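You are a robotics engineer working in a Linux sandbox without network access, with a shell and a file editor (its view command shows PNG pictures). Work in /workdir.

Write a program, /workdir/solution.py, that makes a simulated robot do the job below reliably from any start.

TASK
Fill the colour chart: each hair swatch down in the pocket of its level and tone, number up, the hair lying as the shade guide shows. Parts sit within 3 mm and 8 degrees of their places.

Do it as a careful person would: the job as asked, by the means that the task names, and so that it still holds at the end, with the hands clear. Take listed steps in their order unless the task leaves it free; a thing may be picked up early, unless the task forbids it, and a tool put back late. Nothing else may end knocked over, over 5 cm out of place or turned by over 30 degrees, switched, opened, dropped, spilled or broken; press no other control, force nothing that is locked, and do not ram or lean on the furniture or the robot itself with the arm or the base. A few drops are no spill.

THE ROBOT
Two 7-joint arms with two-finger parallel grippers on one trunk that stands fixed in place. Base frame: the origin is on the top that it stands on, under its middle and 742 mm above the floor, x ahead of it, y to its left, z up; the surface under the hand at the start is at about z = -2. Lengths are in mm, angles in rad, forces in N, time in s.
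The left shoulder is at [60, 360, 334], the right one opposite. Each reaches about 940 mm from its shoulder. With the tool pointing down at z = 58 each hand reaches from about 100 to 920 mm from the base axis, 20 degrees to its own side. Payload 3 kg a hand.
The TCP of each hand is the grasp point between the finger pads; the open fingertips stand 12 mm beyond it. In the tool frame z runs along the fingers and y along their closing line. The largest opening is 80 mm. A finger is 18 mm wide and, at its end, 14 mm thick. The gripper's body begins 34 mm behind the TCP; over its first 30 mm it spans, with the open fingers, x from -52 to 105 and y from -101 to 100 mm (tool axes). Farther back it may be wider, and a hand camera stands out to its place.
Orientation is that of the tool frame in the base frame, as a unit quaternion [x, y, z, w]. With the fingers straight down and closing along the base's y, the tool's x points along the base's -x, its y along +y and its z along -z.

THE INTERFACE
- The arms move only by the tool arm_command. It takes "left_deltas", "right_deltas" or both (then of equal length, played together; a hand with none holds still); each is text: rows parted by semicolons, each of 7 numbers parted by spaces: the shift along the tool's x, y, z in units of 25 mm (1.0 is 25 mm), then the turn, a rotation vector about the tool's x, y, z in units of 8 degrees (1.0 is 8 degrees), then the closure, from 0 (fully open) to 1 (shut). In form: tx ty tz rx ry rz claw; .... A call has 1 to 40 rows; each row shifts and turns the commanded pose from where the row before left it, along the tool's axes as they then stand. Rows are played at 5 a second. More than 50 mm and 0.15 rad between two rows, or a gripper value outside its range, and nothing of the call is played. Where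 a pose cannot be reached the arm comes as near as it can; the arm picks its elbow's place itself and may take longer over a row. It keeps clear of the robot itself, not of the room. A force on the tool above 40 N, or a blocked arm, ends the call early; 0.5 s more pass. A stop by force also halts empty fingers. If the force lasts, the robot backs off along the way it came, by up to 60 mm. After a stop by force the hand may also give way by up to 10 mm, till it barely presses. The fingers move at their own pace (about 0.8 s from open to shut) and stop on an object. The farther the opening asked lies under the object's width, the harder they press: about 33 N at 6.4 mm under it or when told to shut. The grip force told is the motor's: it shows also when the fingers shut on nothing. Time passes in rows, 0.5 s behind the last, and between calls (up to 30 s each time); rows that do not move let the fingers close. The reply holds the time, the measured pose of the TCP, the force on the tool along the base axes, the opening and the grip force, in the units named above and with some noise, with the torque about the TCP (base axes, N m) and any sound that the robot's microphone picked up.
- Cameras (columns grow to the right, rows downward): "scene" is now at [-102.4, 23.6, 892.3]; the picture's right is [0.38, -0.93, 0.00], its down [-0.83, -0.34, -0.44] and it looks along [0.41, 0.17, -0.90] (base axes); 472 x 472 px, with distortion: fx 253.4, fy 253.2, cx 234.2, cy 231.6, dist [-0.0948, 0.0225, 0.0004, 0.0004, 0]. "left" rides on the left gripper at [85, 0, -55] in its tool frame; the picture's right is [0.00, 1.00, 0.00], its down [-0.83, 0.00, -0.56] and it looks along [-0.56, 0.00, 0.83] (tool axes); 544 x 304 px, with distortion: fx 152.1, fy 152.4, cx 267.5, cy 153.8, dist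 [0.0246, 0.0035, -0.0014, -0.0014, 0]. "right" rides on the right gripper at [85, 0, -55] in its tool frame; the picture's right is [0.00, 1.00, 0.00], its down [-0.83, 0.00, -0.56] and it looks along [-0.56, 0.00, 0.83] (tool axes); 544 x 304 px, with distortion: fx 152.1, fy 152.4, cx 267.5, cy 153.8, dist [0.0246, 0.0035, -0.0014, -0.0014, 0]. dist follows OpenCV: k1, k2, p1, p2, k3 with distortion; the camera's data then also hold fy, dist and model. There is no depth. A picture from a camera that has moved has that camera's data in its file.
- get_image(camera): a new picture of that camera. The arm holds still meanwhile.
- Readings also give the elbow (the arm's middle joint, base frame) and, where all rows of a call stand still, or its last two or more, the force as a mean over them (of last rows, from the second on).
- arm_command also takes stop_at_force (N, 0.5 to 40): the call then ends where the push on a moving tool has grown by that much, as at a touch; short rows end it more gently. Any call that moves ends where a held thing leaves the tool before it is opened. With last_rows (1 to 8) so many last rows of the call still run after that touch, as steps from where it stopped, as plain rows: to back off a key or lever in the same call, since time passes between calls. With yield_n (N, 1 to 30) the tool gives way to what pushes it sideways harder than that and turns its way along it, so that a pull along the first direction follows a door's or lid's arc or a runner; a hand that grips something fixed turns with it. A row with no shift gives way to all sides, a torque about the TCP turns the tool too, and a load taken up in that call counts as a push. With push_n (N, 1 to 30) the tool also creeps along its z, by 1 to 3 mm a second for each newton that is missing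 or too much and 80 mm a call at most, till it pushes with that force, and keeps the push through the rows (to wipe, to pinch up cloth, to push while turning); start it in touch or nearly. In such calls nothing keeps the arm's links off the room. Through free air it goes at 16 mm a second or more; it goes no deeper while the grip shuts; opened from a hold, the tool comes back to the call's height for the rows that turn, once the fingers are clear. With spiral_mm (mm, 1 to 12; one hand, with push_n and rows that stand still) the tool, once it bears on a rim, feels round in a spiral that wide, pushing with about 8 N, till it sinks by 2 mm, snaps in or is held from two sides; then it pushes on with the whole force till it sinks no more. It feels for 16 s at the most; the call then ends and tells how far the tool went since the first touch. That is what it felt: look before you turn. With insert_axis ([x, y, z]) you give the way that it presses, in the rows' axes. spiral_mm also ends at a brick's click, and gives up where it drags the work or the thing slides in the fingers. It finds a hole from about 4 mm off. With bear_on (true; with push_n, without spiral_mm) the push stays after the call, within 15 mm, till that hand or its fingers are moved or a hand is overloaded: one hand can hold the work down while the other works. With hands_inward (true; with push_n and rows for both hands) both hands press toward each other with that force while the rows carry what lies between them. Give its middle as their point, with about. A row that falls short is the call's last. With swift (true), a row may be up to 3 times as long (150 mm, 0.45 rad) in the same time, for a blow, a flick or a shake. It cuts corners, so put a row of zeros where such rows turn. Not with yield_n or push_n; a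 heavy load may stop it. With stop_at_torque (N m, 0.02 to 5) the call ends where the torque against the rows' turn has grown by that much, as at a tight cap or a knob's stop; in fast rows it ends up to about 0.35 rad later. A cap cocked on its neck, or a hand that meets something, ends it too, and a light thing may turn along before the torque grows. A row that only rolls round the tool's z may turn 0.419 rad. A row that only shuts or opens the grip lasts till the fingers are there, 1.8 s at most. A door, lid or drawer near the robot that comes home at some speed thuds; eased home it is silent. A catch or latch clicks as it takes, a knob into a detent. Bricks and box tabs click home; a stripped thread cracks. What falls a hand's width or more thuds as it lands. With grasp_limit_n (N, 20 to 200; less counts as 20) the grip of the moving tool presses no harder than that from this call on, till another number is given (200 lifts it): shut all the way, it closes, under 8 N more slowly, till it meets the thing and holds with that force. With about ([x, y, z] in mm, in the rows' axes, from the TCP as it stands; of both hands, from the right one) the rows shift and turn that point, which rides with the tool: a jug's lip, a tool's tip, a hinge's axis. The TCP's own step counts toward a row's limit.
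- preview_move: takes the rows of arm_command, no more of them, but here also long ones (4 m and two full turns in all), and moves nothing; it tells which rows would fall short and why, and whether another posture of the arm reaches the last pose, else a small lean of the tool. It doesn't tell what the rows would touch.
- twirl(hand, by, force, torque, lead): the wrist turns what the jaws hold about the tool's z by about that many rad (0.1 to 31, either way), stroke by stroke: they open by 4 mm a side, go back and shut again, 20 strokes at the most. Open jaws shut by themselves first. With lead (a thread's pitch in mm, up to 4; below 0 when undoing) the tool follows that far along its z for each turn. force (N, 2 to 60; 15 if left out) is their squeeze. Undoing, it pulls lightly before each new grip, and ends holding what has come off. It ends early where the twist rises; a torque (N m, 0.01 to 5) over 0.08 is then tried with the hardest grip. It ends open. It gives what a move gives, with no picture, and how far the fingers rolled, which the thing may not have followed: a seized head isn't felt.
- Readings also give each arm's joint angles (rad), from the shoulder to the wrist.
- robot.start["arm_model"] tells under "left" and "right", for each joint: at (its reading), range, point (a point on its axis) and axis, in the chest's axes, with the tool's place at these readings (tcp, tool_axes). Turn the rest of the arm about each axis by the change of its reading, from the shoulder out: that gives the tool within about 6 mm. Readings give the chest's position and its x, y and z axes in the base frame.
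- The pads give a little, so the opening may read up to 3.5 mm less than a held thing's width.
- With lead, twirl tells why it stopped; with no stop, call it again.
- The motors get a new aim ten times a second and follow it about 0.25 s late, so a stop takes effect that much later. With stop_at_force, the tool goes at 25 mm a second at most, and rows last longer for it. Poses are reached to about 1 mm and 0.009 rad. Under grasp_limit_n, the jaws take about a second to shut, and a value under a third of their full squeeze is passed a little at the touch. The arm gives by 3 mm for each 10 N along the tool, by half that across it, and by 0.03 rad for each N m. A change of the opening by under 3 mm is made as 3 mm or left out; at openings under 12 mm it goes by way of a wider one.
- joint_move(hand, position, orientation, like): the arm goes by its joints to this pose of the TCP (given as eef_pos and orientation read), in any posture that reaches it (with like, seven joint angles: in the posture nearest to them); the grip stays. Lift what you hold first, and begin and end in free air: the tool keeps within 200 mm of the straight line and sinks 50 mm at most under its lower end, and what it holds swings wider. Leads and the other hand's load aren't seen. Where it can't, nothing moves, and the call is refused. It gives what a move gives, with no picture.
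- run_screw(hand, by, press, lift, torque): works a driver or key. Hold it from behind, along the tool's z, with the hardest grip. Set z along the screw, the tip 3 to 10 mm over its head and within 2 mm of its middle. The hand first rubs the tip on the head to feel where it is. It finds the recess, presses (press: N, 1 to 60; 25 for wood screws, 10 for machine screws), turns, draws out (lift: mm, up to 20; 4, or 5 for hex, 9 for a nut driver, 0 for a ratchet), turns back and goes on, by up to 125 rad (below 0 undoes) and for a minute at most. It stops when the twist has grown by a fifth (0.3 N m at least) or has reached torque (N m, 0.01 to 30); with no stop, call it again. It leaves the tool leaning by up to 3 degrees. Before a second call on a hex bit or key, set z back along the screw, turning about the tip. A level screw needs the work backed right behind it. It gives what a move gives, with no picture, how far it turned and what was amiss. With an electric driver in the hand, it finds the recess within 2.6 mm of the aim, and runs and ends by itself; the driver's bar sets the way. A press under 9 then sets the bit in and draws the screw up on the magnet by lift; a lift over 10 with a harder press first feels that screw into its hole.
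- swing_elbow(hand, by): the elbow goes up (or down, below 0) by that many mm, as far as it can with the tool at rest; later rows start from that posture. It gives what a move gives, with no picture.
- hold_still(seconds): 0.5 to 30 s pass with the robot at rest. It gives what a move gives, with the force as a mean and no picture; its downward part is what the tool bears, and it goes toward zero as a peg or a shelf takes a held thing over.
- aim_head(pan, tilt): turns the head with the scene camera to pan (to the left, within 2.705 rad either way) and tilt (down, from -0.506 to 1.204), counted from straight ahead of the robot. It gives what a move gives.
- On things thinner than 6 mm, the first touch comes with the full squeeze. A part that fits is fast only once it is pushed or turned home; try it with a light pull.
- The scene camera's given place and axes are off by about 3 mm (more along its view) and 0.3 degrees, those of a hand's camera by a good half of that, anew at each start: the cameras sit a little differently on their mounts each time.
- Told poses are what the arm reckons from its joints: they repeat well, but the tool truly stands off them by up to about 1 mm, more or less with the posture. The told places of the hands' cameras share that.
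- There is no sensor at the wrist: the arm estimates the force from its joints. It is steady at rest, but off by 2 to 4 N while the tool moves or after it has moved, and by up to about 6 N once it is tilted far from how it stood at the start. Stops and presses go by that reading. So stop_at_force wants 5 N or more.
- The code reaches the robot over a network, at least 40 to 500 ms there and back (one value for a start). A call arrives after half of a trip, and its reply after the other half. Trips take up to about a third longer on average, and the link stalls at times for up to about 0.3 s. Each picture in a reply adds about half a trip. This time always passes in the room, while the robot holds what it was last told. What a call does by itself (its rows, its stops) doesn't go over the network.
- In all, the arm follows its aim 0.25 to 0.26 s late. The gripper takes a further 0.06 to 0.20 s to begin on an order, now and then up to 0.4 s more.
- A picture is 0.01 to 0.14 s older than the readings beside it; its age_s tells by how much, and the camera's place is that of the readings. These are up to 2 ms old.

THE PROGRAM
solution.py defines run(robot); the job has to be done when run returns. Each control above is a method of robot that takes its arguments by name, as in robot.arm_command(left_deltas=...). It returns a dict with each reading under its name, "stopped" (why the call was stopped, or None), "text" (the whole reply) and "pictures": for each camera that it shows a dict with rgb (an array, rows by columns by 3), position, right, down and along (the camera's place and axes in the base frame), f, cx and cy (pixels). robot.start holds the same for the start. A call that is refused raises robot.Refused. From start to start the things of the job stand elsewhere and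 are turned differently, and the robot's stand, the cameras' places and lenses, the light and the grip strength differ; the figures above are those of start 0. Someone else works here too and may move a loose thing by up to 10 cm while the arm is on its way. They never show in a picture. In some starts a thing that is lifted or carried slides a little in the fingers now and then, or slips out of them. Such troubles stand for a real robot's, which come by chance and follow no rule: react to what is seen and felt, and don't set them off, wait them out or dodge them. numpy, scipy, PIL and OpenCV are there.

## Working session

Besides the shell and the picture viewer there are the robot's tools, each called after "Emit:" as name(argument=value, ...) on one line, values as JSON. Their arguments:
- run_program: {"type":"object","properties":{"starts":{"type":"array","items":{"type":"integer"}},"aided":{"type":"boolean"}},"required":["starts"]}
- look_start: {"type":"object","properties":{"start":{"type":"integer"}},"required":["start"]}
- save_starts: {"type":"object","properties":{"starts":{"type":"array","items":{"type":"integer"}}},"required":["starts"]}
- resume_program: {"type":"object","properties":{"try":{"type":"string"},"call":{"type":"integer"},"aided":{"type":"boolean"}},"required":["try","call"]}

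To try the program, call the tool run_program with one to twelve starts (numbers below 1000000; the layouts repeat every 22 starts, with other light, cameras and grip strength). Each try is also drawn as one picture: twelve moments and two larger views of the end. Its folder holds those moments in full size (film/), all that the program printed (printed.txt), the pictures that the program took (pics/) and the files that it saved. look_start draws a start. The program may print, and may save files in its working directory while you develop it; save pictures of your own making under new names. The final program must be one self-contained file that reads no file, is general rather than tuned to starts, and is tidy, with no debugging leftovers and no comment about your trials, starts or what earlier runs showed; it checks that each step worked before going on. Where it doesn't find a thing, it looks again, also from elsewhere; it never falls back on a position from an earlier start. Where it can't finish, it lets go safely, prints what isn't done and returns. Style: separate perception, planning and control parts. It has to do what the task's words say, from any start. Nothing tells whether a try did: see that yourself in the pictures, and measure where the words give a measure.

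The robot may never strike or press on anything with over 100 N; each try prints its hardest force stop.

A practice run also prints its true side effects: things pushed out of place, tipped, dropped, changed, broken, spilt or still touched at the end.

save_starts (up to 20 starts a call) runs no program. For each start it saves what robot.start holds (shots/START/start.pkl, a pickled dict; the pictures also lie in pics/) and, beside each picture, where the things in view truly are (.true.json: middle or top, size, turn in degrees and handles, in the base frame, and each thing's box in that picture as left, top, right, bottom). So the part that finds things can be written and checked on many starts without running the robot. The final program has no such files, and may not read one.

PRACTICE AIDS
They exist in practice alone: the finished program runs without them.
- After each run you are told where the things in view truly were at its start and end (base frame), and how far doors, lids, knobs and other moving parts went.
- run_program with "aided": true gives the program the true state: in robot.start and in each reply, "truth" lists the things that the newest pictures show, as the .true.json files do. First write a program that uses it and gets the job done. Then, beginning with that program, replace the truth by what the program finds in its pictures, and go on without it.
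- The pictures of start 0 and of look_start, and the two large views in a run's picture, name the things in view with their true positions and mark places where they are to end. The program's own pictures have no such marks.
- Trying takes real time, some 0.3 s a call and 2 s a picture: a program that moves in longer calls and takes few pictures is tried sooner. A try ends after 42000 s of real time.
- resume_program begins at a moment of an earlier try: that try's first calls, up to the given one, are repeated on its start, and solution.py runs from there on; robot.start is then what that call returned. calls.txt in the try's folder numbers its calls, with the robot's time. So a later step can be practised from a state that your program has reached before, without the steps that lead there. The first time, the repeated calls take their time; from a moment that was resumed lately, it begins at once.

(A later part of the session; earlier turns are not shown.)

View /workdir/tmp/a.png

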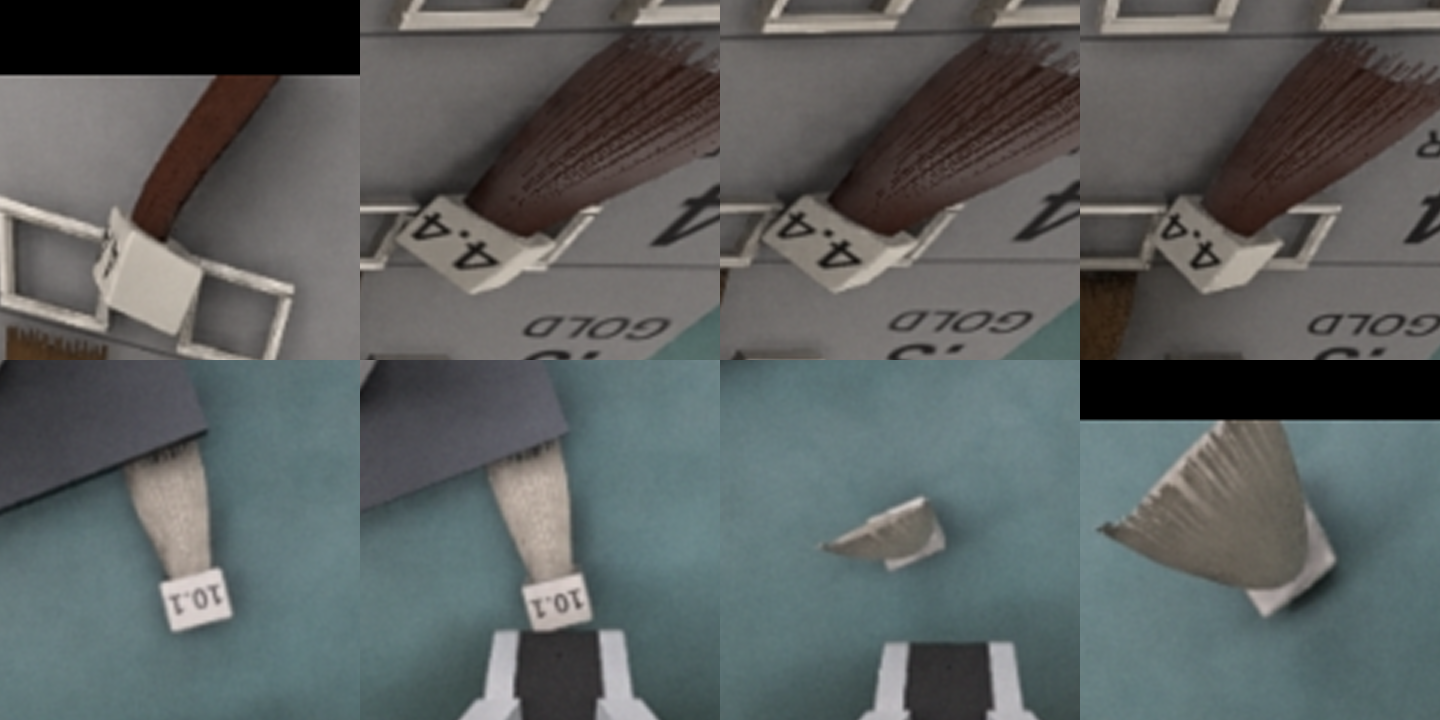

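```bash
cd /workdir/dev; wc -l src/*.py; cat src/a_geometry.py
```

```text
  197 src/a_geometry.py
  571 src/b_perception.py
  545 src/c_planning.py
  135 src/d_control.py
  343 src/e_job.py
 1791 total
"""Fill the colour chart: every hair swatch into the pocket of its level and tone.

Parts of this file: geometry, perception, planning, control and the job itself.
Poses are 4 x 4 matrices in the base frame; lengths are in mm and angles in rad.
Table, chart, guide and swatch frames have x to the right of their print, y away from
the reader and z up. A swatch's origin is under the middle of its block, and its
hair points along -y.
"""
import collections
import contextlib
import functools
import itertools
from dataclasses import dataclass

import cv2
import numpy as np
from scipy import ndimage
from scipy.optimize import least_squares, linear_sum_assignment
from scipy.sparse.csgraph import dijkstra
from scipy.spatial.transform import Rotation

# ----------------------------------------------------------------------------
# Geometry
# ----------------------------------------------------------------------------

HANDS = ("left", "right")
LEVELS = ("4", "6", "8", "10")
TONES = (".1", ".3", ".4", ".6")
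SHADES = tuple(level + tone for tone in TONES for level in LEVELS)

BLOCK_WIDTH, BLOCK_DEPTH, BLOCK_HEIGHT = 20.0, 16.0, 18.0
SWATCH_LENGTH = 56.0
BLOCK_BOX = ((-10, -8, 0), (10, 8, BLOCK_HEIGHT))
HAIR_BOX = ((-12.5, -48, 3), (12.5, -8, 14))

BOARD_HEIGHT, RIM_HEIGHT = 10.0, 5.0
COLUMN_X = 46.0 * np.array([-1.5, -0.5, 0.5, 1.5])
ROW_Y = 69.0 * np.array([1.5, 0.5, -0.5, -1.5])
BOARD_BOX = ((-148.5, -181, 0), (104, 122.5, BOARD_HEIGHT))
TABS_BOX = ((-167, -26, 0), (122, -4, 5))

GUIDE_WIDTH, GUIDE_DEPTH, GUIDE_HEIGHT = 420.0, 193.0, 265.0
GUIDE_BOX = ((-GUIDE_WIDTH / 2, 0, 0), (GUIDE_WIDTH / 2, GUIDE_DEPTH, GUIDE_HEIGHT))

SIDE_GAP, DESK_CLUTTER = 35.0, 250.0

FINGERTIP = 12.4
FULL_OPENING = 80.0
CAMERA_PLACE = (85.0, 0.0, -55.0)
ARM_PLATES = (((-110, 255, -15), (165, 465, 0)), ((-110, -465, -15), (165, -255, 0)))
POST_FOOT_BOX = ((-55, -55, 0), (55, 55, 55))
POST_PLATE = ((-120, -28, 87), (87, 28, 105))

UP = np.array([0.0, 0.0, 1.0])


def other_hand(hand):
    return HANDS[1 - HANDS.index(hand)]


def pose_of(position=(0, 0, 0), turn=(0, 0, 0)):
    """Pose from a position and a rotation vector; both may be stacks."""
    position, turn = np.broadcast_arrays(np.asarray(position, float), np.asarray(turn, float))
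    stack = position.shape[:-1]
    pose = np.zeros(stack + (4, 4))
    pose[..., :3, :3] = Rotation.from_rotvec(turn.reshape(-1, 3).copy()).as_matrix().reshape(stack + (3, 3))
    pose[..., :3, 3] = position
    pose[..., 3, 3] = 1
    return pose


def shift(x=0.0, y=0.0, z=0.0):
    return pose_of((x, y, z))


def level_pose(x, y, z, yaw):
    x, y, z, yaw = np.broadcast_arrays(x, y, z, yaw)
    return pose_of(np.stack([x, y, z], -1), yaw[..., None] * UP)


def moved(pose, by):
    """The pose shifted along the base axes."""
    return pose_of(by) @ pose


def inverse(pose):
    return np.linalg.inv(pose)


def place_of(pose):
    return pose[..., :3, 3]


def yaw_of(pose):
    return np.arctan2(pose[1, 0] - pose[0, 1], pose[0, 0] + pose[1, 1])


def tilt_of(pose):
    return np.arccos(np.clip(pose[..., 2, 2], -1, 1))


def transform(pose, points):
    """Points (n, 3) of a frame, or of a stack of frames, in the frame above."""
    return np.asarray(points, float) @ np.swapaxes(pose[..., :3, :3], -1, -2) + pose[..., None, :3, 3]


def turn_between(a, b):
    """Rotation vector, in a's axes, that turns pose a into pose b."""
    return Rotation.from_matrix(a[:3, :3].T @ b[:3, :3]).as_rotvec()


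def straight_line(start, goal, step):
    """Evenly spaced poses after the start, up to the goal."""
    way, turn = place_of(goal) - place_of(start), turn_between(start, goal)
    shares = np.linspace(0, 1, int(max(length(way) / step, length(turn) / 0.1)) + 2)[1:, None]
    return moved(start @ pose_of(turn=shares * turn), shares * way)


def length(vectors):
    return np.linalg.norm(vectors, axis=-1)


def unit(vectors):
    return vectors / (length(vectors)[..., None] + 1e-9)


def wrapped(angle):
    return (angle + np.pi) % (2 * np.pi) - np.pi


def grid(*axes):
    """All combinations of the given values, one to a row."""
    return np.stack(np.meshgrid(*axes, indexing="ij"), -1).reshape(-1, len(axes)).astype(float)


def span(reach, step):
    """Values from -reach to reach that include zero."""
    return step * np.arange(-int(reach / step + 1e-6), int(reach / step + 1e-6) + 1)


def corners(box, margin=0.0):
    return grid(*zip(np.subtract(box[0], margin), np.add(box[1], margin)))


def box_distance(points, box):
    """Signed distance of points from an axis-parallel box."""
    beyond = np.maximum(np.subtract(box[0], points), np.subtract(points, box[1]))
    return length(np.maximum(beyond, 0)) + np.minimum(beyond.max(-1), 0)


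@dataclass
class Table:
    """The table top's middle and half sizes. Walls stand behind it and to its left."""

    pose: np.ndarray
    half: np.ndarray

    def margins(self, points):
        """How far points lie inside the left, far, right and near edges."""
        x, y, _ = np.moveaxis(transform(inverse(self.pose), points), -1, 0)
        return np.array([self.half[0] + x, self.half[1] - y, self.half[0] - x, self.half[1] + y])

    def edge_distance(self, points):
        return self.margins(points).min(0)

    def wall_distance(self, points):
        """Distance from the walls and from whatever stands on the desk to the right."""
        left, far, right, _ = self.margins(points)
        return np.minimum.reduce([left + SIDE_GAP, far, np.maximum(right + 2 * SIDE_GAP, points[..., 2] - DESK_CLUTTER)])


@dataclass
class Chart:
    """The chart's pose (origin on the table, under the pockets' middle) and its headings."""

    pose: np.ndarray
    levels: tuple = LEVELS
    tones: tuple = TONES

    @property
    def table(self):
        return self.pose[2, 3]

    def seat(self, shade):
        """Where a swatch belongs, in the chart's frame."""
        level, tone = shade[:-2], shade[-2:]
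        return shift(COLUMN_X[self.levels.index(level)], ROW_Y[self.tones.index(tone)], BOARD_HEIGHT)

    def pocket(self, shade):
        return self.pose @ self.seat(shade)

    def floor(self, points):
        """Height of the board or the table under each point."""
        local = transform(inverse(self.pose), points) * (1, 1, 0)
        return self.table + BOARD_HEIGHT * (box_distance(local + UP, BOARD_BOX) < 0)
```

```bash
cd /workdir/dev; cat src/b_perception.py
```

```text
# ----------------------------------------------------------------------------
# Perception
# ----------------------------------------------------------------------------

# Bold digits in thousandths of the font size: lines (x0, y0, x1, y1, pen) and
# elliptic arcs (x, y, x radius, y radius, from degrees, to degrees, pen).
GLYPHS = {
    "0": [(278, 402, 173, 243, 0, 180, 60), (278, 286, 173, 243, 180, 360, 60), (110, 286, 110, 402, 74), (446, 286, 446, 402, 74)],
    "1": [(122, 52, 467, 52, 68), (301, 60, 301, 635, 71), (264, 638, 111, 537, 42)],
    "3": [(271, 505, 165, 140, -89, 164, 58), (274, 189, 179, 145, -165, 94, 62)],
    "4": [(392, 47, 392, 637, 66), (339, 646, 60, 226, 28), (78, 192, 490, 192, 69)],
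    "6": [(289, 217, 172, 174, 0, 360, 61), (296, 358, 197, 288, 47, 211, 58)],
    "8": [(278, 513, 164, 143, 0, 360, 53), (278, 199, 182, 160, 0, 360, 54)],
    ".": [(139, 58, 139, 91, 85)],
}
NIB, DIGIT_HEIGHT, DIGIT_ADVANCE = (21, 45), 688, 556
TEXEL = 0.25
SWATCH_TEXT_WIDTH = 17.6
PAD_OUTLINE = (8.9, 9.0, -4.8, 10.3)
GUIDE_LIP = 10.0
LEGIBLE = 0.9
TILTED = 0.1


class View:
    """A picture together with the camera that took it."""

    def __init__(self, picture, mount=np.eye(4), blur=0.9):
        axes = np.column_stack([picture["right"], picture["down"], picture["along"]])
        self.pose = pose_of(picture["position"], Rotation.from_matrix(axes).as_rotvec()) @ mount
        self.focal = np.array([picture["f"], picture.get("fy", picture["f"])])
        self.centre = np.array([picture["cx"], picture["cy"]])
        self.distortion = picture.get("dist", np.zeros(5))
        self.blur = blur
        self.rgb = np.asarray(picture["rgb"], np.float32)
        self.grey = self.rgb.mean(2)
        red, green, blue = cv2.split(cv2.GaussianBlur(self.rgb, (0, 0), 0.7))
        self.teal = 2 * (green - red) / (red + green + blue + 30)
        self.open = np.ones(self.grey.shape, np.uint8)

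    def project(self, points):
        local = (points - place_of(self.pose)) @ self.pose[:3, :3]
        depth = np.maximum(local[..., 2], 1e-3)
        x, y = np.clip(local[..., 0] / depth, -4, 4), np.clip(local[..., 1] / depth, -4, 4)
        k1, k2, p1, p2, k3 = self.distortion
        r2 = x * x + y * y
        gain = 1 + r2 * (k1 + r2 * (k2 + r2 * k3))
        bent = [x * gain + 2 * p1 * x * y + p2 * (r2 + 2 * x * x), y * gain + 2 * p2 * x * y + p1 * (r2 + 2 * y * y)]
        return np.stack(bent, -1) * self.focal + self.centre

    def sample(self, image, points):
        return pixel_values(image, self.project(points))

    def sees(self, points):
        pixels = self.project(points)
        return ndimage.map_coordinates(self.open, [pixels[..., 1], pixels[..., 0]], order=0) > 0

    def hide(self, points):
        """Leave out what lies behind the convex body with these corners."""
        cv2.fillConvexPoly(self.open, cv2.convexHull(np.round(self.project(points)).astype(np.int32)), 0)

    def hide_gripper(self, tool, opening):
        for side in (-1, 1):
            tip = grid((-11, 11), side * (opening / 2 + np.array([0, 16])), (-7, 13))
            root = grid((-12, 12), side * (opening / 2 + np.array([0, 29])), (-36, -20))
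            self.hide(transform(tool, np.vstack([tip, root])))
        for y in span(100, 20):
            self.hide(transform(tool, grid((-22, 24), (y - 11, y + 11), (-60, -32))))

    def hide_swatch(self, pose):
        self.hide(transform(pose, np.vstack([corners(BLOCK_BOX, 2), corners(HAIR_BOX, 2)])))

    def hide_balls(self, balls):
        directions = unit(grid(*[(-1, 0, 1)] * 3))
        for *centre, radius in balls[transform(inverse(self.pose), balls[:, :3])[:, 2] > 150]:
            self.hide(centre + radius * directions)

    def stretch(self, pose):
        """Pixels per mm along the x and y of a frame, as the columns of a matrix."""
        pixels = self.project(transform(pose, [(0, 0, 0), (1, 0, 0), (0, 1, 0)]))
        return (pixels[1:] - pixels[0]).T

    def sharpness(self, pose):
        """Resolved points per mm in the plane of a frame, in its worse direction."""
        return np.linalg.svd(self.stretch(pose), compute_uv=False)[-1] / self.blur


def pixel_values(image, pixels):
    return ndimage.map_coordinates(image, [pixels[..., 1], pixels[..., 0]], float, order=1, mode="nearest")


def texel_axes(size):
    return np.meshgrid(span(size[0] / 2, TEXEL), span(size[1] / 2, TEXEL), indexing="ij")


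def draw_rectangle(size, width, depth):
    x, y = texel_axes(size)
    return np.clip((width / 2 - abs(x)) / TEXEL + 0.5, 0, 1) * np.clip((depth / 2 - abs(y)) / TEXEL + 0.5, 0, 1)


def text_advance(text):
    return DIGIT_ADVANCE * (len(text) - text.count(".") / 2)


def draw_text(size, text, font_size):
    """Share of ink in each texel of a patch with the text in its middle."""
    ink = np.zeros((DIGIT_HEIGHT + 200, int(text_advance(text)) + 200), np.uint8)
    for index, letter in enumerate(text):
        left = 100 + int(text_advance(text[:index]))
        for x, y, *rest, pen in GLYPHS[letter]:
            if len(rest) == 2:
                cv2.line(ink, (left + x, 100 + y), (left + rest[0], 100 + rest[1]), 1, pen)
            else:
                cv2.ellipse(ink, (left + x, 100 + y), rest[:2], 0, rest[2], rest[3], 1, pen)
    scale = 1000 / font_size
    smooth = cv2.blur(cv2.dilate(ink, np.ones(NIB, np.uint8)).astype(np.float32), (int(TEXEL * scale) | 1,) * 2)
    return pixel_values(smooth, np.stack(texel_axes(size), -1) * scale + np.array(ink.shape[::-1]) / 2)


class Pattern:
    """A flat patch that shows one of several known images."""

    def __init__(self, images, window, step, shadows=False):
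        self.images = np.asarray(images, np.float32)
        self.points = grid(span(window[0] / 2, step), span(window[1] / 2, step), [0])
        middle = np.array(self.images.shape[1:]) // 2
        self.texels = tuple((np.round(self.points[:, :2] / TEXEL).astype(int) + middle).T)
        self.shading = np.linalg.qr(np.hstack([self.points + UP] + shadows * [self.points[:, :1] ** 2]))[0]

    def normalised(self, values):
        """Values without their brightness, contrast and even shading."""
        return unit(values - values @ self.shading @ self.shading.T)

    def expected(self, view, pose):
        """The images as that camera would blur them."""
        pixels = grid(span(4, TEXEL), span(4, TEXEL)) @ view.stretch(pose).T
        kernel = np.exp(-0.5 * (length(pixels) / view.blur) ** 2).reshape(len(span(4, TEXEL)), -1)
        blurred = [cv2.filter2D(image, -1, kernel / kernel.sum()) for image in self.images]
        return self.normalised(np.array([image[self.texels] for image in blurred]))

    def seen(self, view, poses):
        return self.normalised(view.sample(view.grey, transform(poses, self.points)))

    def match(self, view, poses):
        """Correlation with each image, for one pose or for a stack of nearby poses."""
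        typical = poses if poses.ndim == 2 else poses[len(poses) // 2]
        return self.seen(view, poses) @ self.expected(view, typical).T

    def in_sight(self, view, pose, share=0.99):
        facing = unit(place_of(view.pose) - place_of(pose)) @ pose[:3, 2] > 0.15
        return facing and view.sees(transform(pose, self.points)).mean() >= share


def draw_swatch_top(shade, size=(30, 30)):
    ink = draw_text(size, shade, 1000 * SWATCH_TEXT_WIDTH / text_advance(shade))
    return 0.45 + 0.55 * draw_rectangle(size, BLOCK_WIDTH, BLOCK_DEPTH) - 0.9 * ink


NUMBER = Pattern([draw_swatch_top(shade) for shade in SHADES], (17, 11), 0.5, shadows=True)
NUMBER_PLACE = shift(z=BLOCK_HEIGHT)
RIM = Pattern([draw_rectangle((44, 40), 28.4, 24.4) - draw_rectangle((44, 40), 21.6, 17.6)], (34, 30), 1)
RIM_PLACE = shift(z=RIM_HEIGHT - 0.4)
LEVEL_HEADING = Pattern([-draw_text((40, 30), level, 23) for level in LEVELS], (30, 18), 1)
LEVEL_PLACES = [shift(x - 0.5, -171, BOARD_HEIGHT) for x in COLUMN_X]
TONE_HEADING = Pattern([-draw_text((40, 36), tone, 30.5) for tone in TONES], (30, 26), 1)
TONE_PLACES = [shift(-121.1, y - 4.7, BOARD_HEIGHT) for y in ROW_Y]
RULE = Pattern([-draw_rectangle((20, 16), 30, 0.7)], (10, 6), 0.5)
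RULE_PLACES = [shift(x, y - 54.85, BOARD_HEIGHT) for x in span(92, 46) for y in ROW_Y]


def refine(pose, spread, clues, prior=None):
    """Fit a thing's pose to clues (view, pattern, image index, place on the thing).

    spread tells how far it may be off the prior along and about its own axes.
    """
    spread = np.asarray(spread, float)
    free = np.flatnonzero(spread)
    prior = pose if prior is None else prior
    expected = [pattern.expected(view, pose @ place)[index] for view, pattern, index, place in clues]

    def posed(values):
        change = np.zeros(6)
        change[free] = values * spread[free]
        return prior @ pose_of(change[:3], change[3:])

    def misfit(values):
        trial = posed(values)
        seen = [pattern.seen(view, trial @ place) for view, pattern, _, place in clues]
        return np.concatenate([a - b for a, b in zip(seen, expected)] + [0.02 * values])

    start = np.r_[place_of(inverse(prior) @ pose), turn_between(prior, pose)][free] / spread[free]
    return posed(least_squares(misfit, start + 1e-3, method="lm", xtol=1e-4, ftol=1e-6, max_nfev=200).x)


def climb(score, start, steps, halvings=4):
    """Pattern search for the best of a score that takes a stack of parameter rows."""
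    best, steps = np.asarray(start, float), np.asarray(steps, float)
    around = grid(*[(0, -1, 1)] * len(best))
    for _ in range(80):
        trials = best + around * steps
        scores = score(trials)
        best = trials[scores.argmax()]
        if scores.argmax() == 0:
            steps, halvings = steps / 2, halvings - 1
            if halvings < 0:
                break
    return best, scores.max()


def find_camera_mount(views, tools):
    """How far a hand camera sits off its told place, from the edges of the open finger pads."""
    half, back, top, tip = PAD_OUTLINE
    share = np.linspace(0.25, 0.8, 8)[:, None]
    edges, outward = [], []
    for side in (-1, 1):
        inner, outer = side * (FULL_OPENING / 2 + 1), side * (FULL_OPENING / 2 + back)
        line = np.array([(half, inner, tip), (half, outer, tip), (half, outer, top), (-half, outer, top), (-half, inner, top)])
        edges += [a + share * (b - a) for a, b in zip(line, line[1:])]
        outward += [(0, 0, 1), (0, side, 0), (0, side, 0), (-1.5, 0, 0)]
    edges, outward = np.array(edges), 0.6 * np.array(outward)[:, None]

    def contrast(mounts):
        steps = []
        for view, tool in zip(views, tools):
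            offsets = (mounts @ view.pose[:3, :3].T)[:, None, None]
            light, dark = (view.sample(view.grey, transform(tool, edges + s * outward) - offsets) for s in (1, -1))
            steps.append(np.arcsinh((light - dark) / 10).mean((1, 2)))
        return np.mean(steps, 0)

    trials = grid(span(6, 0.6), span(6, 0.6), span(9, 1))
    return pose_of(climb(contrast, trials[contrast(trials).argmax()], (0.3, 0.3, 0.5))[0])


def table_likeness(view):
    """Picture with 1 where the table's teal shows and 0 where something else does."""
    values = view.teal[(view.open > 0) & (view.grey > 30)]
    table = np.median(values[values > np.percentile(values, 97) - 0.1])
    return np.clip((view.teal - table + 0.15) / 0.1, 0, 1)


def outline_samples(outline, gap, count=12):
    """Points just inside and just outside the edges of a flat counter-clockwise outline."""
    outline = np.asarray(outline, float)
    normal = unit(np.cross(outline[1] - outline[0], outline[2] - outline[1]))
    share = np.linspace(0.04, 0.96, count)[:, None]
    on = np.vstack([a + share * (b - a) for a, b in zip(outline, outline[1:])])
    inward = np.repeat(unit(np.cross(normal, np.diff(outline, axis=0))), count, 0)
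    return on + gap * inward, on - gap * inward


def find_outline(view, outline, height, trials):
    """The level pose, near one of the trials (x, y, yaw), at which an outline stands out from the table."""
    table = table_likeness(view)

    def contrast(rows, gaps):
        poses = level_pose(rows[:, 0], rows[:, 1], height, rows[:, 2])
        scores = []
        for gap in gaps:
            inside, outside = (view.sample(table, transform(poses, p)) for p in outline_samples(outline, gap))
            scores.append((outside * (1 - inside) - inside).mean(1))
        return np.mean(scores, 0)

    rough = np.concatenate([contrast(part, [18]) for part in np.array_split(trials, 20)])
    fine = functools.partial(contrast, gaps=(3, 7, 14))
    fits = [climb(fine, start, (6, 6, 0.03)) for start in trials[np.argsort(-rough)[:5]]]
    (x, y, yaw), score = max(fits, key=lambda fit: fit[1])
    return level_pose(x, y, height, yaw) if score > 0.3 else None


def find_chart_outline(view):
    """Rough pose of the chart, taken to face the robot."""
    (x0, y0, _), (x1, y1, z) = BOARD_BOX
    outline = [(x0, y0, z), (x1, y0, z), (x1, y1, z), (x0, y1, z), (x0, y0, z)]
    return find_outline(view, outline, -5.0, grid(np.arange(150, 750, 20), span(500, 20), span(1.5, 0.1) - np.pi / 2))


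def find_guide(view, chart):
    """Pose of the shade guide's foot, from the lower part of its leaning face."""
    x, y, z = GUIDE_WIDTH / 2, GUIDE_DEPTH / 4, GUIDE_HEIGHT / 4
    outline = np.array([(-x, y, z), (-x, 0, 0), (0, 0, 0), (x, 0, 0), (x, y, z)]) + (0, GUIDE_LIP, 0)
    trials = grid(np.arange(200, 900, 20), span(600, 20), yaw_of(chart.pose) + span(0.8, 0.08))
    return find_outline(view, outline, chart.table, trials)


def guide_corners(guide, margin=0.0):
    section = [(-margin, 0), (GUIDE_DEPTH + margin, 0), (GUIDE_DEPTH, GUIDE_HEIGHT + margin)]
    return transform(guide, [(s * (GUIDE_WIDTH / 2 + margin), y, z) for s in (-1, 1) for y, z in section])


def chart_clues(view, chart, filled=()):
    """The chart's marks in sight: headings, empty pockets and the numbers in filled ones."""
    marks = [(LEVEL_HEADING, LEVELS.index(level), place) for level, place in zip(chart.levels, LEVEL_PLACES)]
    marks += [(TONE_HEADING, TONES.index(tone), place) for tone, place in zip(chart.tones, TONE_PLACES)]
    for index, shade in enumerate(SHADES):
        seat = chart.seat(shade)
        marks.append((NUMBER, index, seat @ NUMBER_PLACE) if shade in filled else (RIM, 0, seat @ RIM_PLACE))
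    return [(view, *mark) for mark in marks if mark[0].in_sight(view, chart.pose @ mark[2])]


def clue_scores(clues, poses):
    return np.array([pattern.match(view, poses @ place)[..., index] for view, pattern, index, place in clues])


def locate_chart(view, rough):
    """Exact pose of the chart from its pockets' rims, or None."""
    clues = [clue for clue in chart_clues(view, Chart(rough)) if clue[1] is RIM]
    if len(clues) < 6:
        return None

    def score(rows):
        return clue_scores(clues, rough @ level_pose(*rows.T)).mean(0)

    trials = grid(span(15, 2.5), span(15, 2.5), [0], span(0.03, 0.03))
    best, _ = climb(score, trials[score(trials).argmax()], (1.5, 1.5, 3, 0.01), 1)
    pose = refine(rough @ level_pose(*best), (5, 5, 5, 0, 0, 0.05), clues)
    return pose if np.median(clue_scores(clues, pose)) > 0.6 else None


def read_headings(views, pose, pattern, places, names):
    """The order of the chart's levels or tones, or None where it can't be read."""
    scores = np.zeros((len(places), len(names)))
    near = pose_of(grid(span(2, 1), span(2, 1), [0]))
    for view, (row, place) in itertools.product(views, enumerate(places)):
        if pattern.in_sight(view, pose @ place):
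            scores[row] = np.maximum(scores[row], pattern.match(view, pose @ place @ near).max(0))
    rows, order = linear_sum_assignment(-scores)
    return tuple(names[i] for i in order) if np.sort(scores[rows, order])[1] > 0.75 else None


def read_chart(views, rough):
    """The chart as the last of these views shows it, with its headings, or None."""
    pose = locate_chart(views[-1], rough)
    if pose is None:
        return None
    levels = read_headings(views, pose, LEVEL_HEADING, LEVEL_PLACES, LEVELS)
    tones = read_headings(views, pose, TONE_HEADING, TONE_PLACES, TONES)
    return Chart(pose, levels, tones) if levels and tones else None


def find_blur(view, chart):
    """The blur, in pixels, with which this camera shows the chart's headings."""
    clues = [clue for clue in chart_clues(view, chart) if clue[1] is not RIM]
    scores = {view.blur: 0.0}
    for view.blur in np.arange(0.5, 1.7, 0.1) if clues else ():
        scores[view.blur] = clue_scores(clues, chart.pose).mean()
    view.blur = max(scores, key=scores.get)
    return view.blur


def find_camera_lean(view, tool, chart):
    """The turn of a hand camera about the fingers that makes the chart lie level, and the chart's pose then."""
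    seen = refine(chart.pose, (5, 5, 5, 0.01, 0.01, 0.02), chart_clues(view, chart))
    turn = pose_of(place_of(tool), np.cross(seen[:3, 2], UP)) @ pose_of(-place_of(tool))
    return inverse(view.pose) @ turn @ view.pose, level_pose(*place_of(turn @ seen), yaw_of(seen))


def locate_pocket(view, chart, shade, filled):
    """Pose of one pocket as this camera sees it, from the marks between it and the camera."""
    seat = chart.seat(shade)
    middle = (place_of(seat) + place_of(inverse(chart.pose) @ view.pose)) / 2
    clues = chart_clues(view, chart, filled)
    clues += [(view, RULE, 0, place) for place in RULE_PLACES if RULE.in_sight(view, chart.pose @ place)]
    clues = [clue for clue in clues if length((place_of(clue[3]) - middle)[:2]) < 105]
    if sum(clue[1] not in (NUMBER, RULE) for clue in clues) >= 2:
        clues = [clue for clue in clues if clue[1] is not NUMBER]
    pose = chart.pose
    for least in (-1, 0.7):
        clues = [clue for clue, score in zip(clues, clue_scores(clues, pose)) if score > least]
        if len(clues) < 2:
            return chart.pose @ seat
        pose = refine(pose, (1, 1, 1, 0, 0, 0.005), clues, chart.pose)
    return pose @ seat


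@dataclass
class Reading:
    """A swatch's number as one picture shows it."""

    pose: np.ndarray
    scores: np.ndarray
    sharpness: float

    @property
    def shade(self):
        return SHADES[self.scores.argmax()]

    @property
    def evidence(self):
        """Log-likelihood of each shade against the best one."""
        misfit = np.log(1.02 - self.scores)
        return min(self.sharpness, 2.0) ** 2 * (misfit.min() - misfit)


def number_clues(views, shade):
    return [(view, NUMBER, SHADES.index(shade), NUMBER_PLACE) for view in views]


def fit_number(view, starts, lean):
    """The reading that fits best, from a starting pose for each of a few likely shades."""
    poses = [refine(start, (3, 3, 1 + 10 * lean, lean, lean, 0.2), number_clues([view], shade)) for shade, start in starts]
    matches = np.array([NUMBER.match(view, pose @ NUMBER_PLACE) for pose in poses])
    best = poses[matches.max(1).argmax()]
    return Reading(best, matches.max(0), view.sharpness(best @ NUMBER_PLACE))


def read_number(view, guess):
    """Read the number of a block that lies near the guess, any way round, level or tilted."""
    steps = grid(span(2, 1), span(2, 1), [0], span(0.24, 0.12))
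    trials = [guess @ level_pose(0, 0, 0, quarter * np.pi / 2) @ level_pose(*steps.T) for quarter in range(4)]
    rough = np.vstack([NUMBER.match(view, poses @ NUMBER_PLACE) for poses in trials])
    if rough.max() < 0.55:
        return None
    likely = np.argsort(-rough.max(0))[:4]
    reading = fit_number(view, [(SHADES[i], np.vstack(trials)[rough[:, i].argmax()]) for i in likely], 0)
    tilted = fit_number(view, [(reading.shade, reading.pose)], 0.3)
    if tilt_of(tilted.pose) > TILTED and 1 - tilted.scores.max() < 0.8 * (1 - reading.scores.max()):
        reading = fit_number(view, [(SHADES[i], tilted.pose) for i in np.argsort(-tilted.scores)[:4]], 0.3)
    return reading if reading.scores.max() > 0.88 and NUMBER.in_sight(view, reading.pose @ NUMBER_PLACE, 0.9) else None


def legible(view, pose, spare=0.0):
    return NUMBER.in_sight(view, pose @ NUMBER_PLACE, 0.9 + spare) and view.sharpness(pose @ NUMBER_PLACE) > LEGIBLE + spare


def find_numbers(view, chart, around, reach):
    """Readings of all blocks that stand number up within reach of a point."""
    axis = span(reach + 15, 1.0)
    points = grid(around[0] + axis, around[1] + axis, [0]).reshape(len(axis), len(axis), 3)
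    points[..., 2] = chart.floor(points) + BLOCK_HEIGHT
    top_view = view.sample(view.grey, points).astype(np.float32)
    block = ndimage.gaussian_filter(NUMBER.images.mean(0), 0.9 / TEXEL)
    yaws = np.arange(0, 180, 15)
    turned = [ndimage.rotate(block, yaw, reshape=False, order=1, mode="nearest")[8:-8:4, 8:-8:4] for yaw in yaws]
    matches = np.array([cv2.matchTemplate(top_view, image, cv2.TM_CCOEFF_NORMED) for image in turned])
    border = len(turned[0]) // 2
    points = points[border:-border, border:-border]
    best = matches.max(0) * view.sees(points)
    peaks = np.argwhere((best == ndimage.maximum_filter(best, 11)) & (best > 0.4))
    readings = []
    for i, j in sorted(peaks, key=lambda peak: -best[tuple(peak)])[:16]:
        guess = level_pose(*(points[i, j] - BLOCK_HEIGHT * UP), np.radians(yaws[matches[:, i, j].argmax()]))
        known = any(length(place_of(other.pose) - place_of(guess)) < 14 for other in readings)
        if not known and legible(view, guess):
            readings += filter(None, [read_number(view, guess)])
    return readings


def find_held(view, tool, held, shade):
    """The held swatch's pose in the tool's frame, in case it has slid between the fingers."""
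    believed, clues = tool @ held, number_clues([view], shade)
    y, z, pitch = grid(span(9, 1), span(8, 2), span(0.45, 0.15)).T
    trials = believed @ NUMBER_PLACE @ pose_of(np.c_[0 * y, y, z], pitch[:, None] * (1, 0, 0)) @ inverse(NUMBER_PLACE)
    starts = [believed, *trials[np.argsort(-clue_scores(clues, trials)[0])[:2]]]
    fits = [refine(start, (0.5, 3, 3, 0.15, 0.01, 0.02), clues, believed) for start in starts]
    seen = max(fits, key=lambda fit: clue_scores(clues, fit)[0])
    slide, turn = place_of(inverse(believed) @ seen) * (0, 1, 1), turn_between(believed, seen) * (1, 0, 0)
    slid = clue_scores(clues, seen)[0] > 0.85 and (length(slide) > 2 or length(turn) > TILTED)
    return held @ pose_of(slide, turn) if slid else held


def find_table(view, chart):
    """The smallest rectangle round all that shows of the table top."""
    points = grid(np.arange(-500, 1300, 10), span(1100, 10), [chart.table]).reshape(180, -1, 3)
    top = (view.sample(table_likeness(view), points) > 0.5) & view.sees(points)
    labels, _ = ndimage.label(ndimage.binary_opening(top, iterations=2))
    points = points[(np.bincount(labels.ravel())[labels] > 150) & (labels > 0)]
    angle = np.radians(cv2.minAreaRect(points[:, :2].astype(np.float32))[2])
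    frame = level_pose(0, 0, chart.table, yaw_of(chart.pose) + wrapped(4 * (angle - yaw_of(chart.pose))) / 4)
    local = transform(inverse(frame), points)
    return Table(frame @ pose_of((local.max(0) + local.min(0)) / 2), np.ptp(local, axis=0)[:2] / 2)


def find_spots(view, table):
    """Middles of the swatch-sized things on the table: those seen whole, and those partly hidden."""
    step = 3.0
    x, y = (span(half - 30, step) for half in table.half)
    points = transform(table.pose, grid(x, y, [10])).reshape(len(x), len(y), 3)
    seen = view.sees(points)
    labels, count = ndimage.label(ndimage.binary_opening(seen & (view.sample(table_likeness(view), points) < 0.6)))
    border = ~ndimage.binary_erosion(seen, iterations=2)
    whole, partial = [], []
    for blob in (labels == label for label in range(1, count + 1)):
        if 200 < blob.sum() * step ** 2 < 8000:
            (partial if border[blob].mean() > 0.2 else whole).append(points[blob].mean(0) - 10 * UP)
    return whole, partial


@dataclass(eq=False)
class Swatch:
    """What is known about one swatch."""

    pose: np.ndarray
    evidence: np.ndarray

    @property
    def shade(self):
        return SHADES[self.evidence.argmax()]

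    def lies_at(self, pose, distance, angle):
        return length(place_of(self.pose) - place_of(pose)) < distance and length(turn_between(self.pose, pose)) < angle

    def covers(self, point):
        return length(transform(self.pose, [(0, -20, 0)])[0, :2] - point[:2]) < 32


class Scene:
    """All that has been seen so far."""

    def __init__(self, table, chart, guide):
        self.table, self.chart, self.guide = table, chart, guide
        self.swatches = []

    def seated(self, swatch):
        error = inverse(self.chart.pocket(swatch.shade)) @ swatch.pose
        return length(place_of(error) * (1, 1, 0.7)) < 2.8 and tilt_of(error) < TILTED and abs(yaw_of(error)) < 0.12

    def filled(self):
        return {swatch.shade for swatch in self.swatches if self.seated(swatch)}

    def loose(self):
        return [swatch for swatch in self.swatches if not self.seated(swatch)]

    def missing(self):
        return set(SHADES) - {swatch.shade for swatch in self.swatches}

    def doubles(self):
        counts = collections.Counter(swatch.shade for swatch in self.swatches)
        return [swatch for swatch in self.swatches if counts[swatch.shade] > 1]

    def forget(self, swatch):
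        self.swatches = [known for known in self.swatches if known is not swatch]

    def note(self, view, around, reach):
        """Take in the numbers that a picture shows near a point; tells which swatches those are."""
        seen = []
        for reading in find_numbers(view, self.chart, around, reach):
            swatch = next((known for known in self.swatches if known.lies_at(reading.pose, 10, 0.5)), None)
            if swatch is None:
                swatch = Swatch(reading.pose, np.zeros(len(SHADES)))
                self.swatches = [known for known in self.swatches if not known.lies_at(reading.pose, 14, 4)] + [swatch]
            swatch.pose = reading.pose
            swatch.evidence = swatch.evidence + reading.evidence
            seen.append(swatch)
        return seen

    def spots(self, view):
        """Places on the table where a picture shows something that may be a swatch, whole or in part."""
        view.hide(transform(self.chart.pose, corners(BOARD_BOX, 6)))
        view.hide(transform(self.chart.pose, corners(TABS_BOX, 6)))
        view.hide(guide_corners(self.guide, 8))
        view.hide(corners(POST_FOOT_BOX))
        view.hide(corners(POST_PLATE, 4))
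        for plate in ARM_PLATES:
            view.hide(corners(plate, 4))
        return find_spots(view, self.table)

    def least_seen(self, views, tried):
        """The place on the table, near the chart and not yet tried, of which these pictures show least."""
        points = transform(self.chart.pose, grid(span(660, 15), span(480, 15), [10])).reshape(len(span(660, 15)), -1, 3)
        free = (self.table.edge_distance(points) > 30) & (self.chart.floor(points) == self.chart.table)
        free &= box_distance(transform(inverse(self.guide), points), GUIDE_BOX) > 0
        for box in (POST_FOOT_BOX, *ARM_PLATES):
            free &= box_distance(points[..., :2], np.array(box)[:, :2]) > 0
        for place in tried:
            free &= length(points - place) > 90
        unseen = free * 0.1 ** np.sum([view.sees(points) for view in views], 0)
        likely = np.exp(-(length(points - place_of(self.chart.pose)) / 500) ** 4)
        chance = ndimage.gaussian_filter(unseen * likely, 3) * unseen ** 0.1
        return points[np.unravel_index(chance.argmax(), chance.shape)]
```

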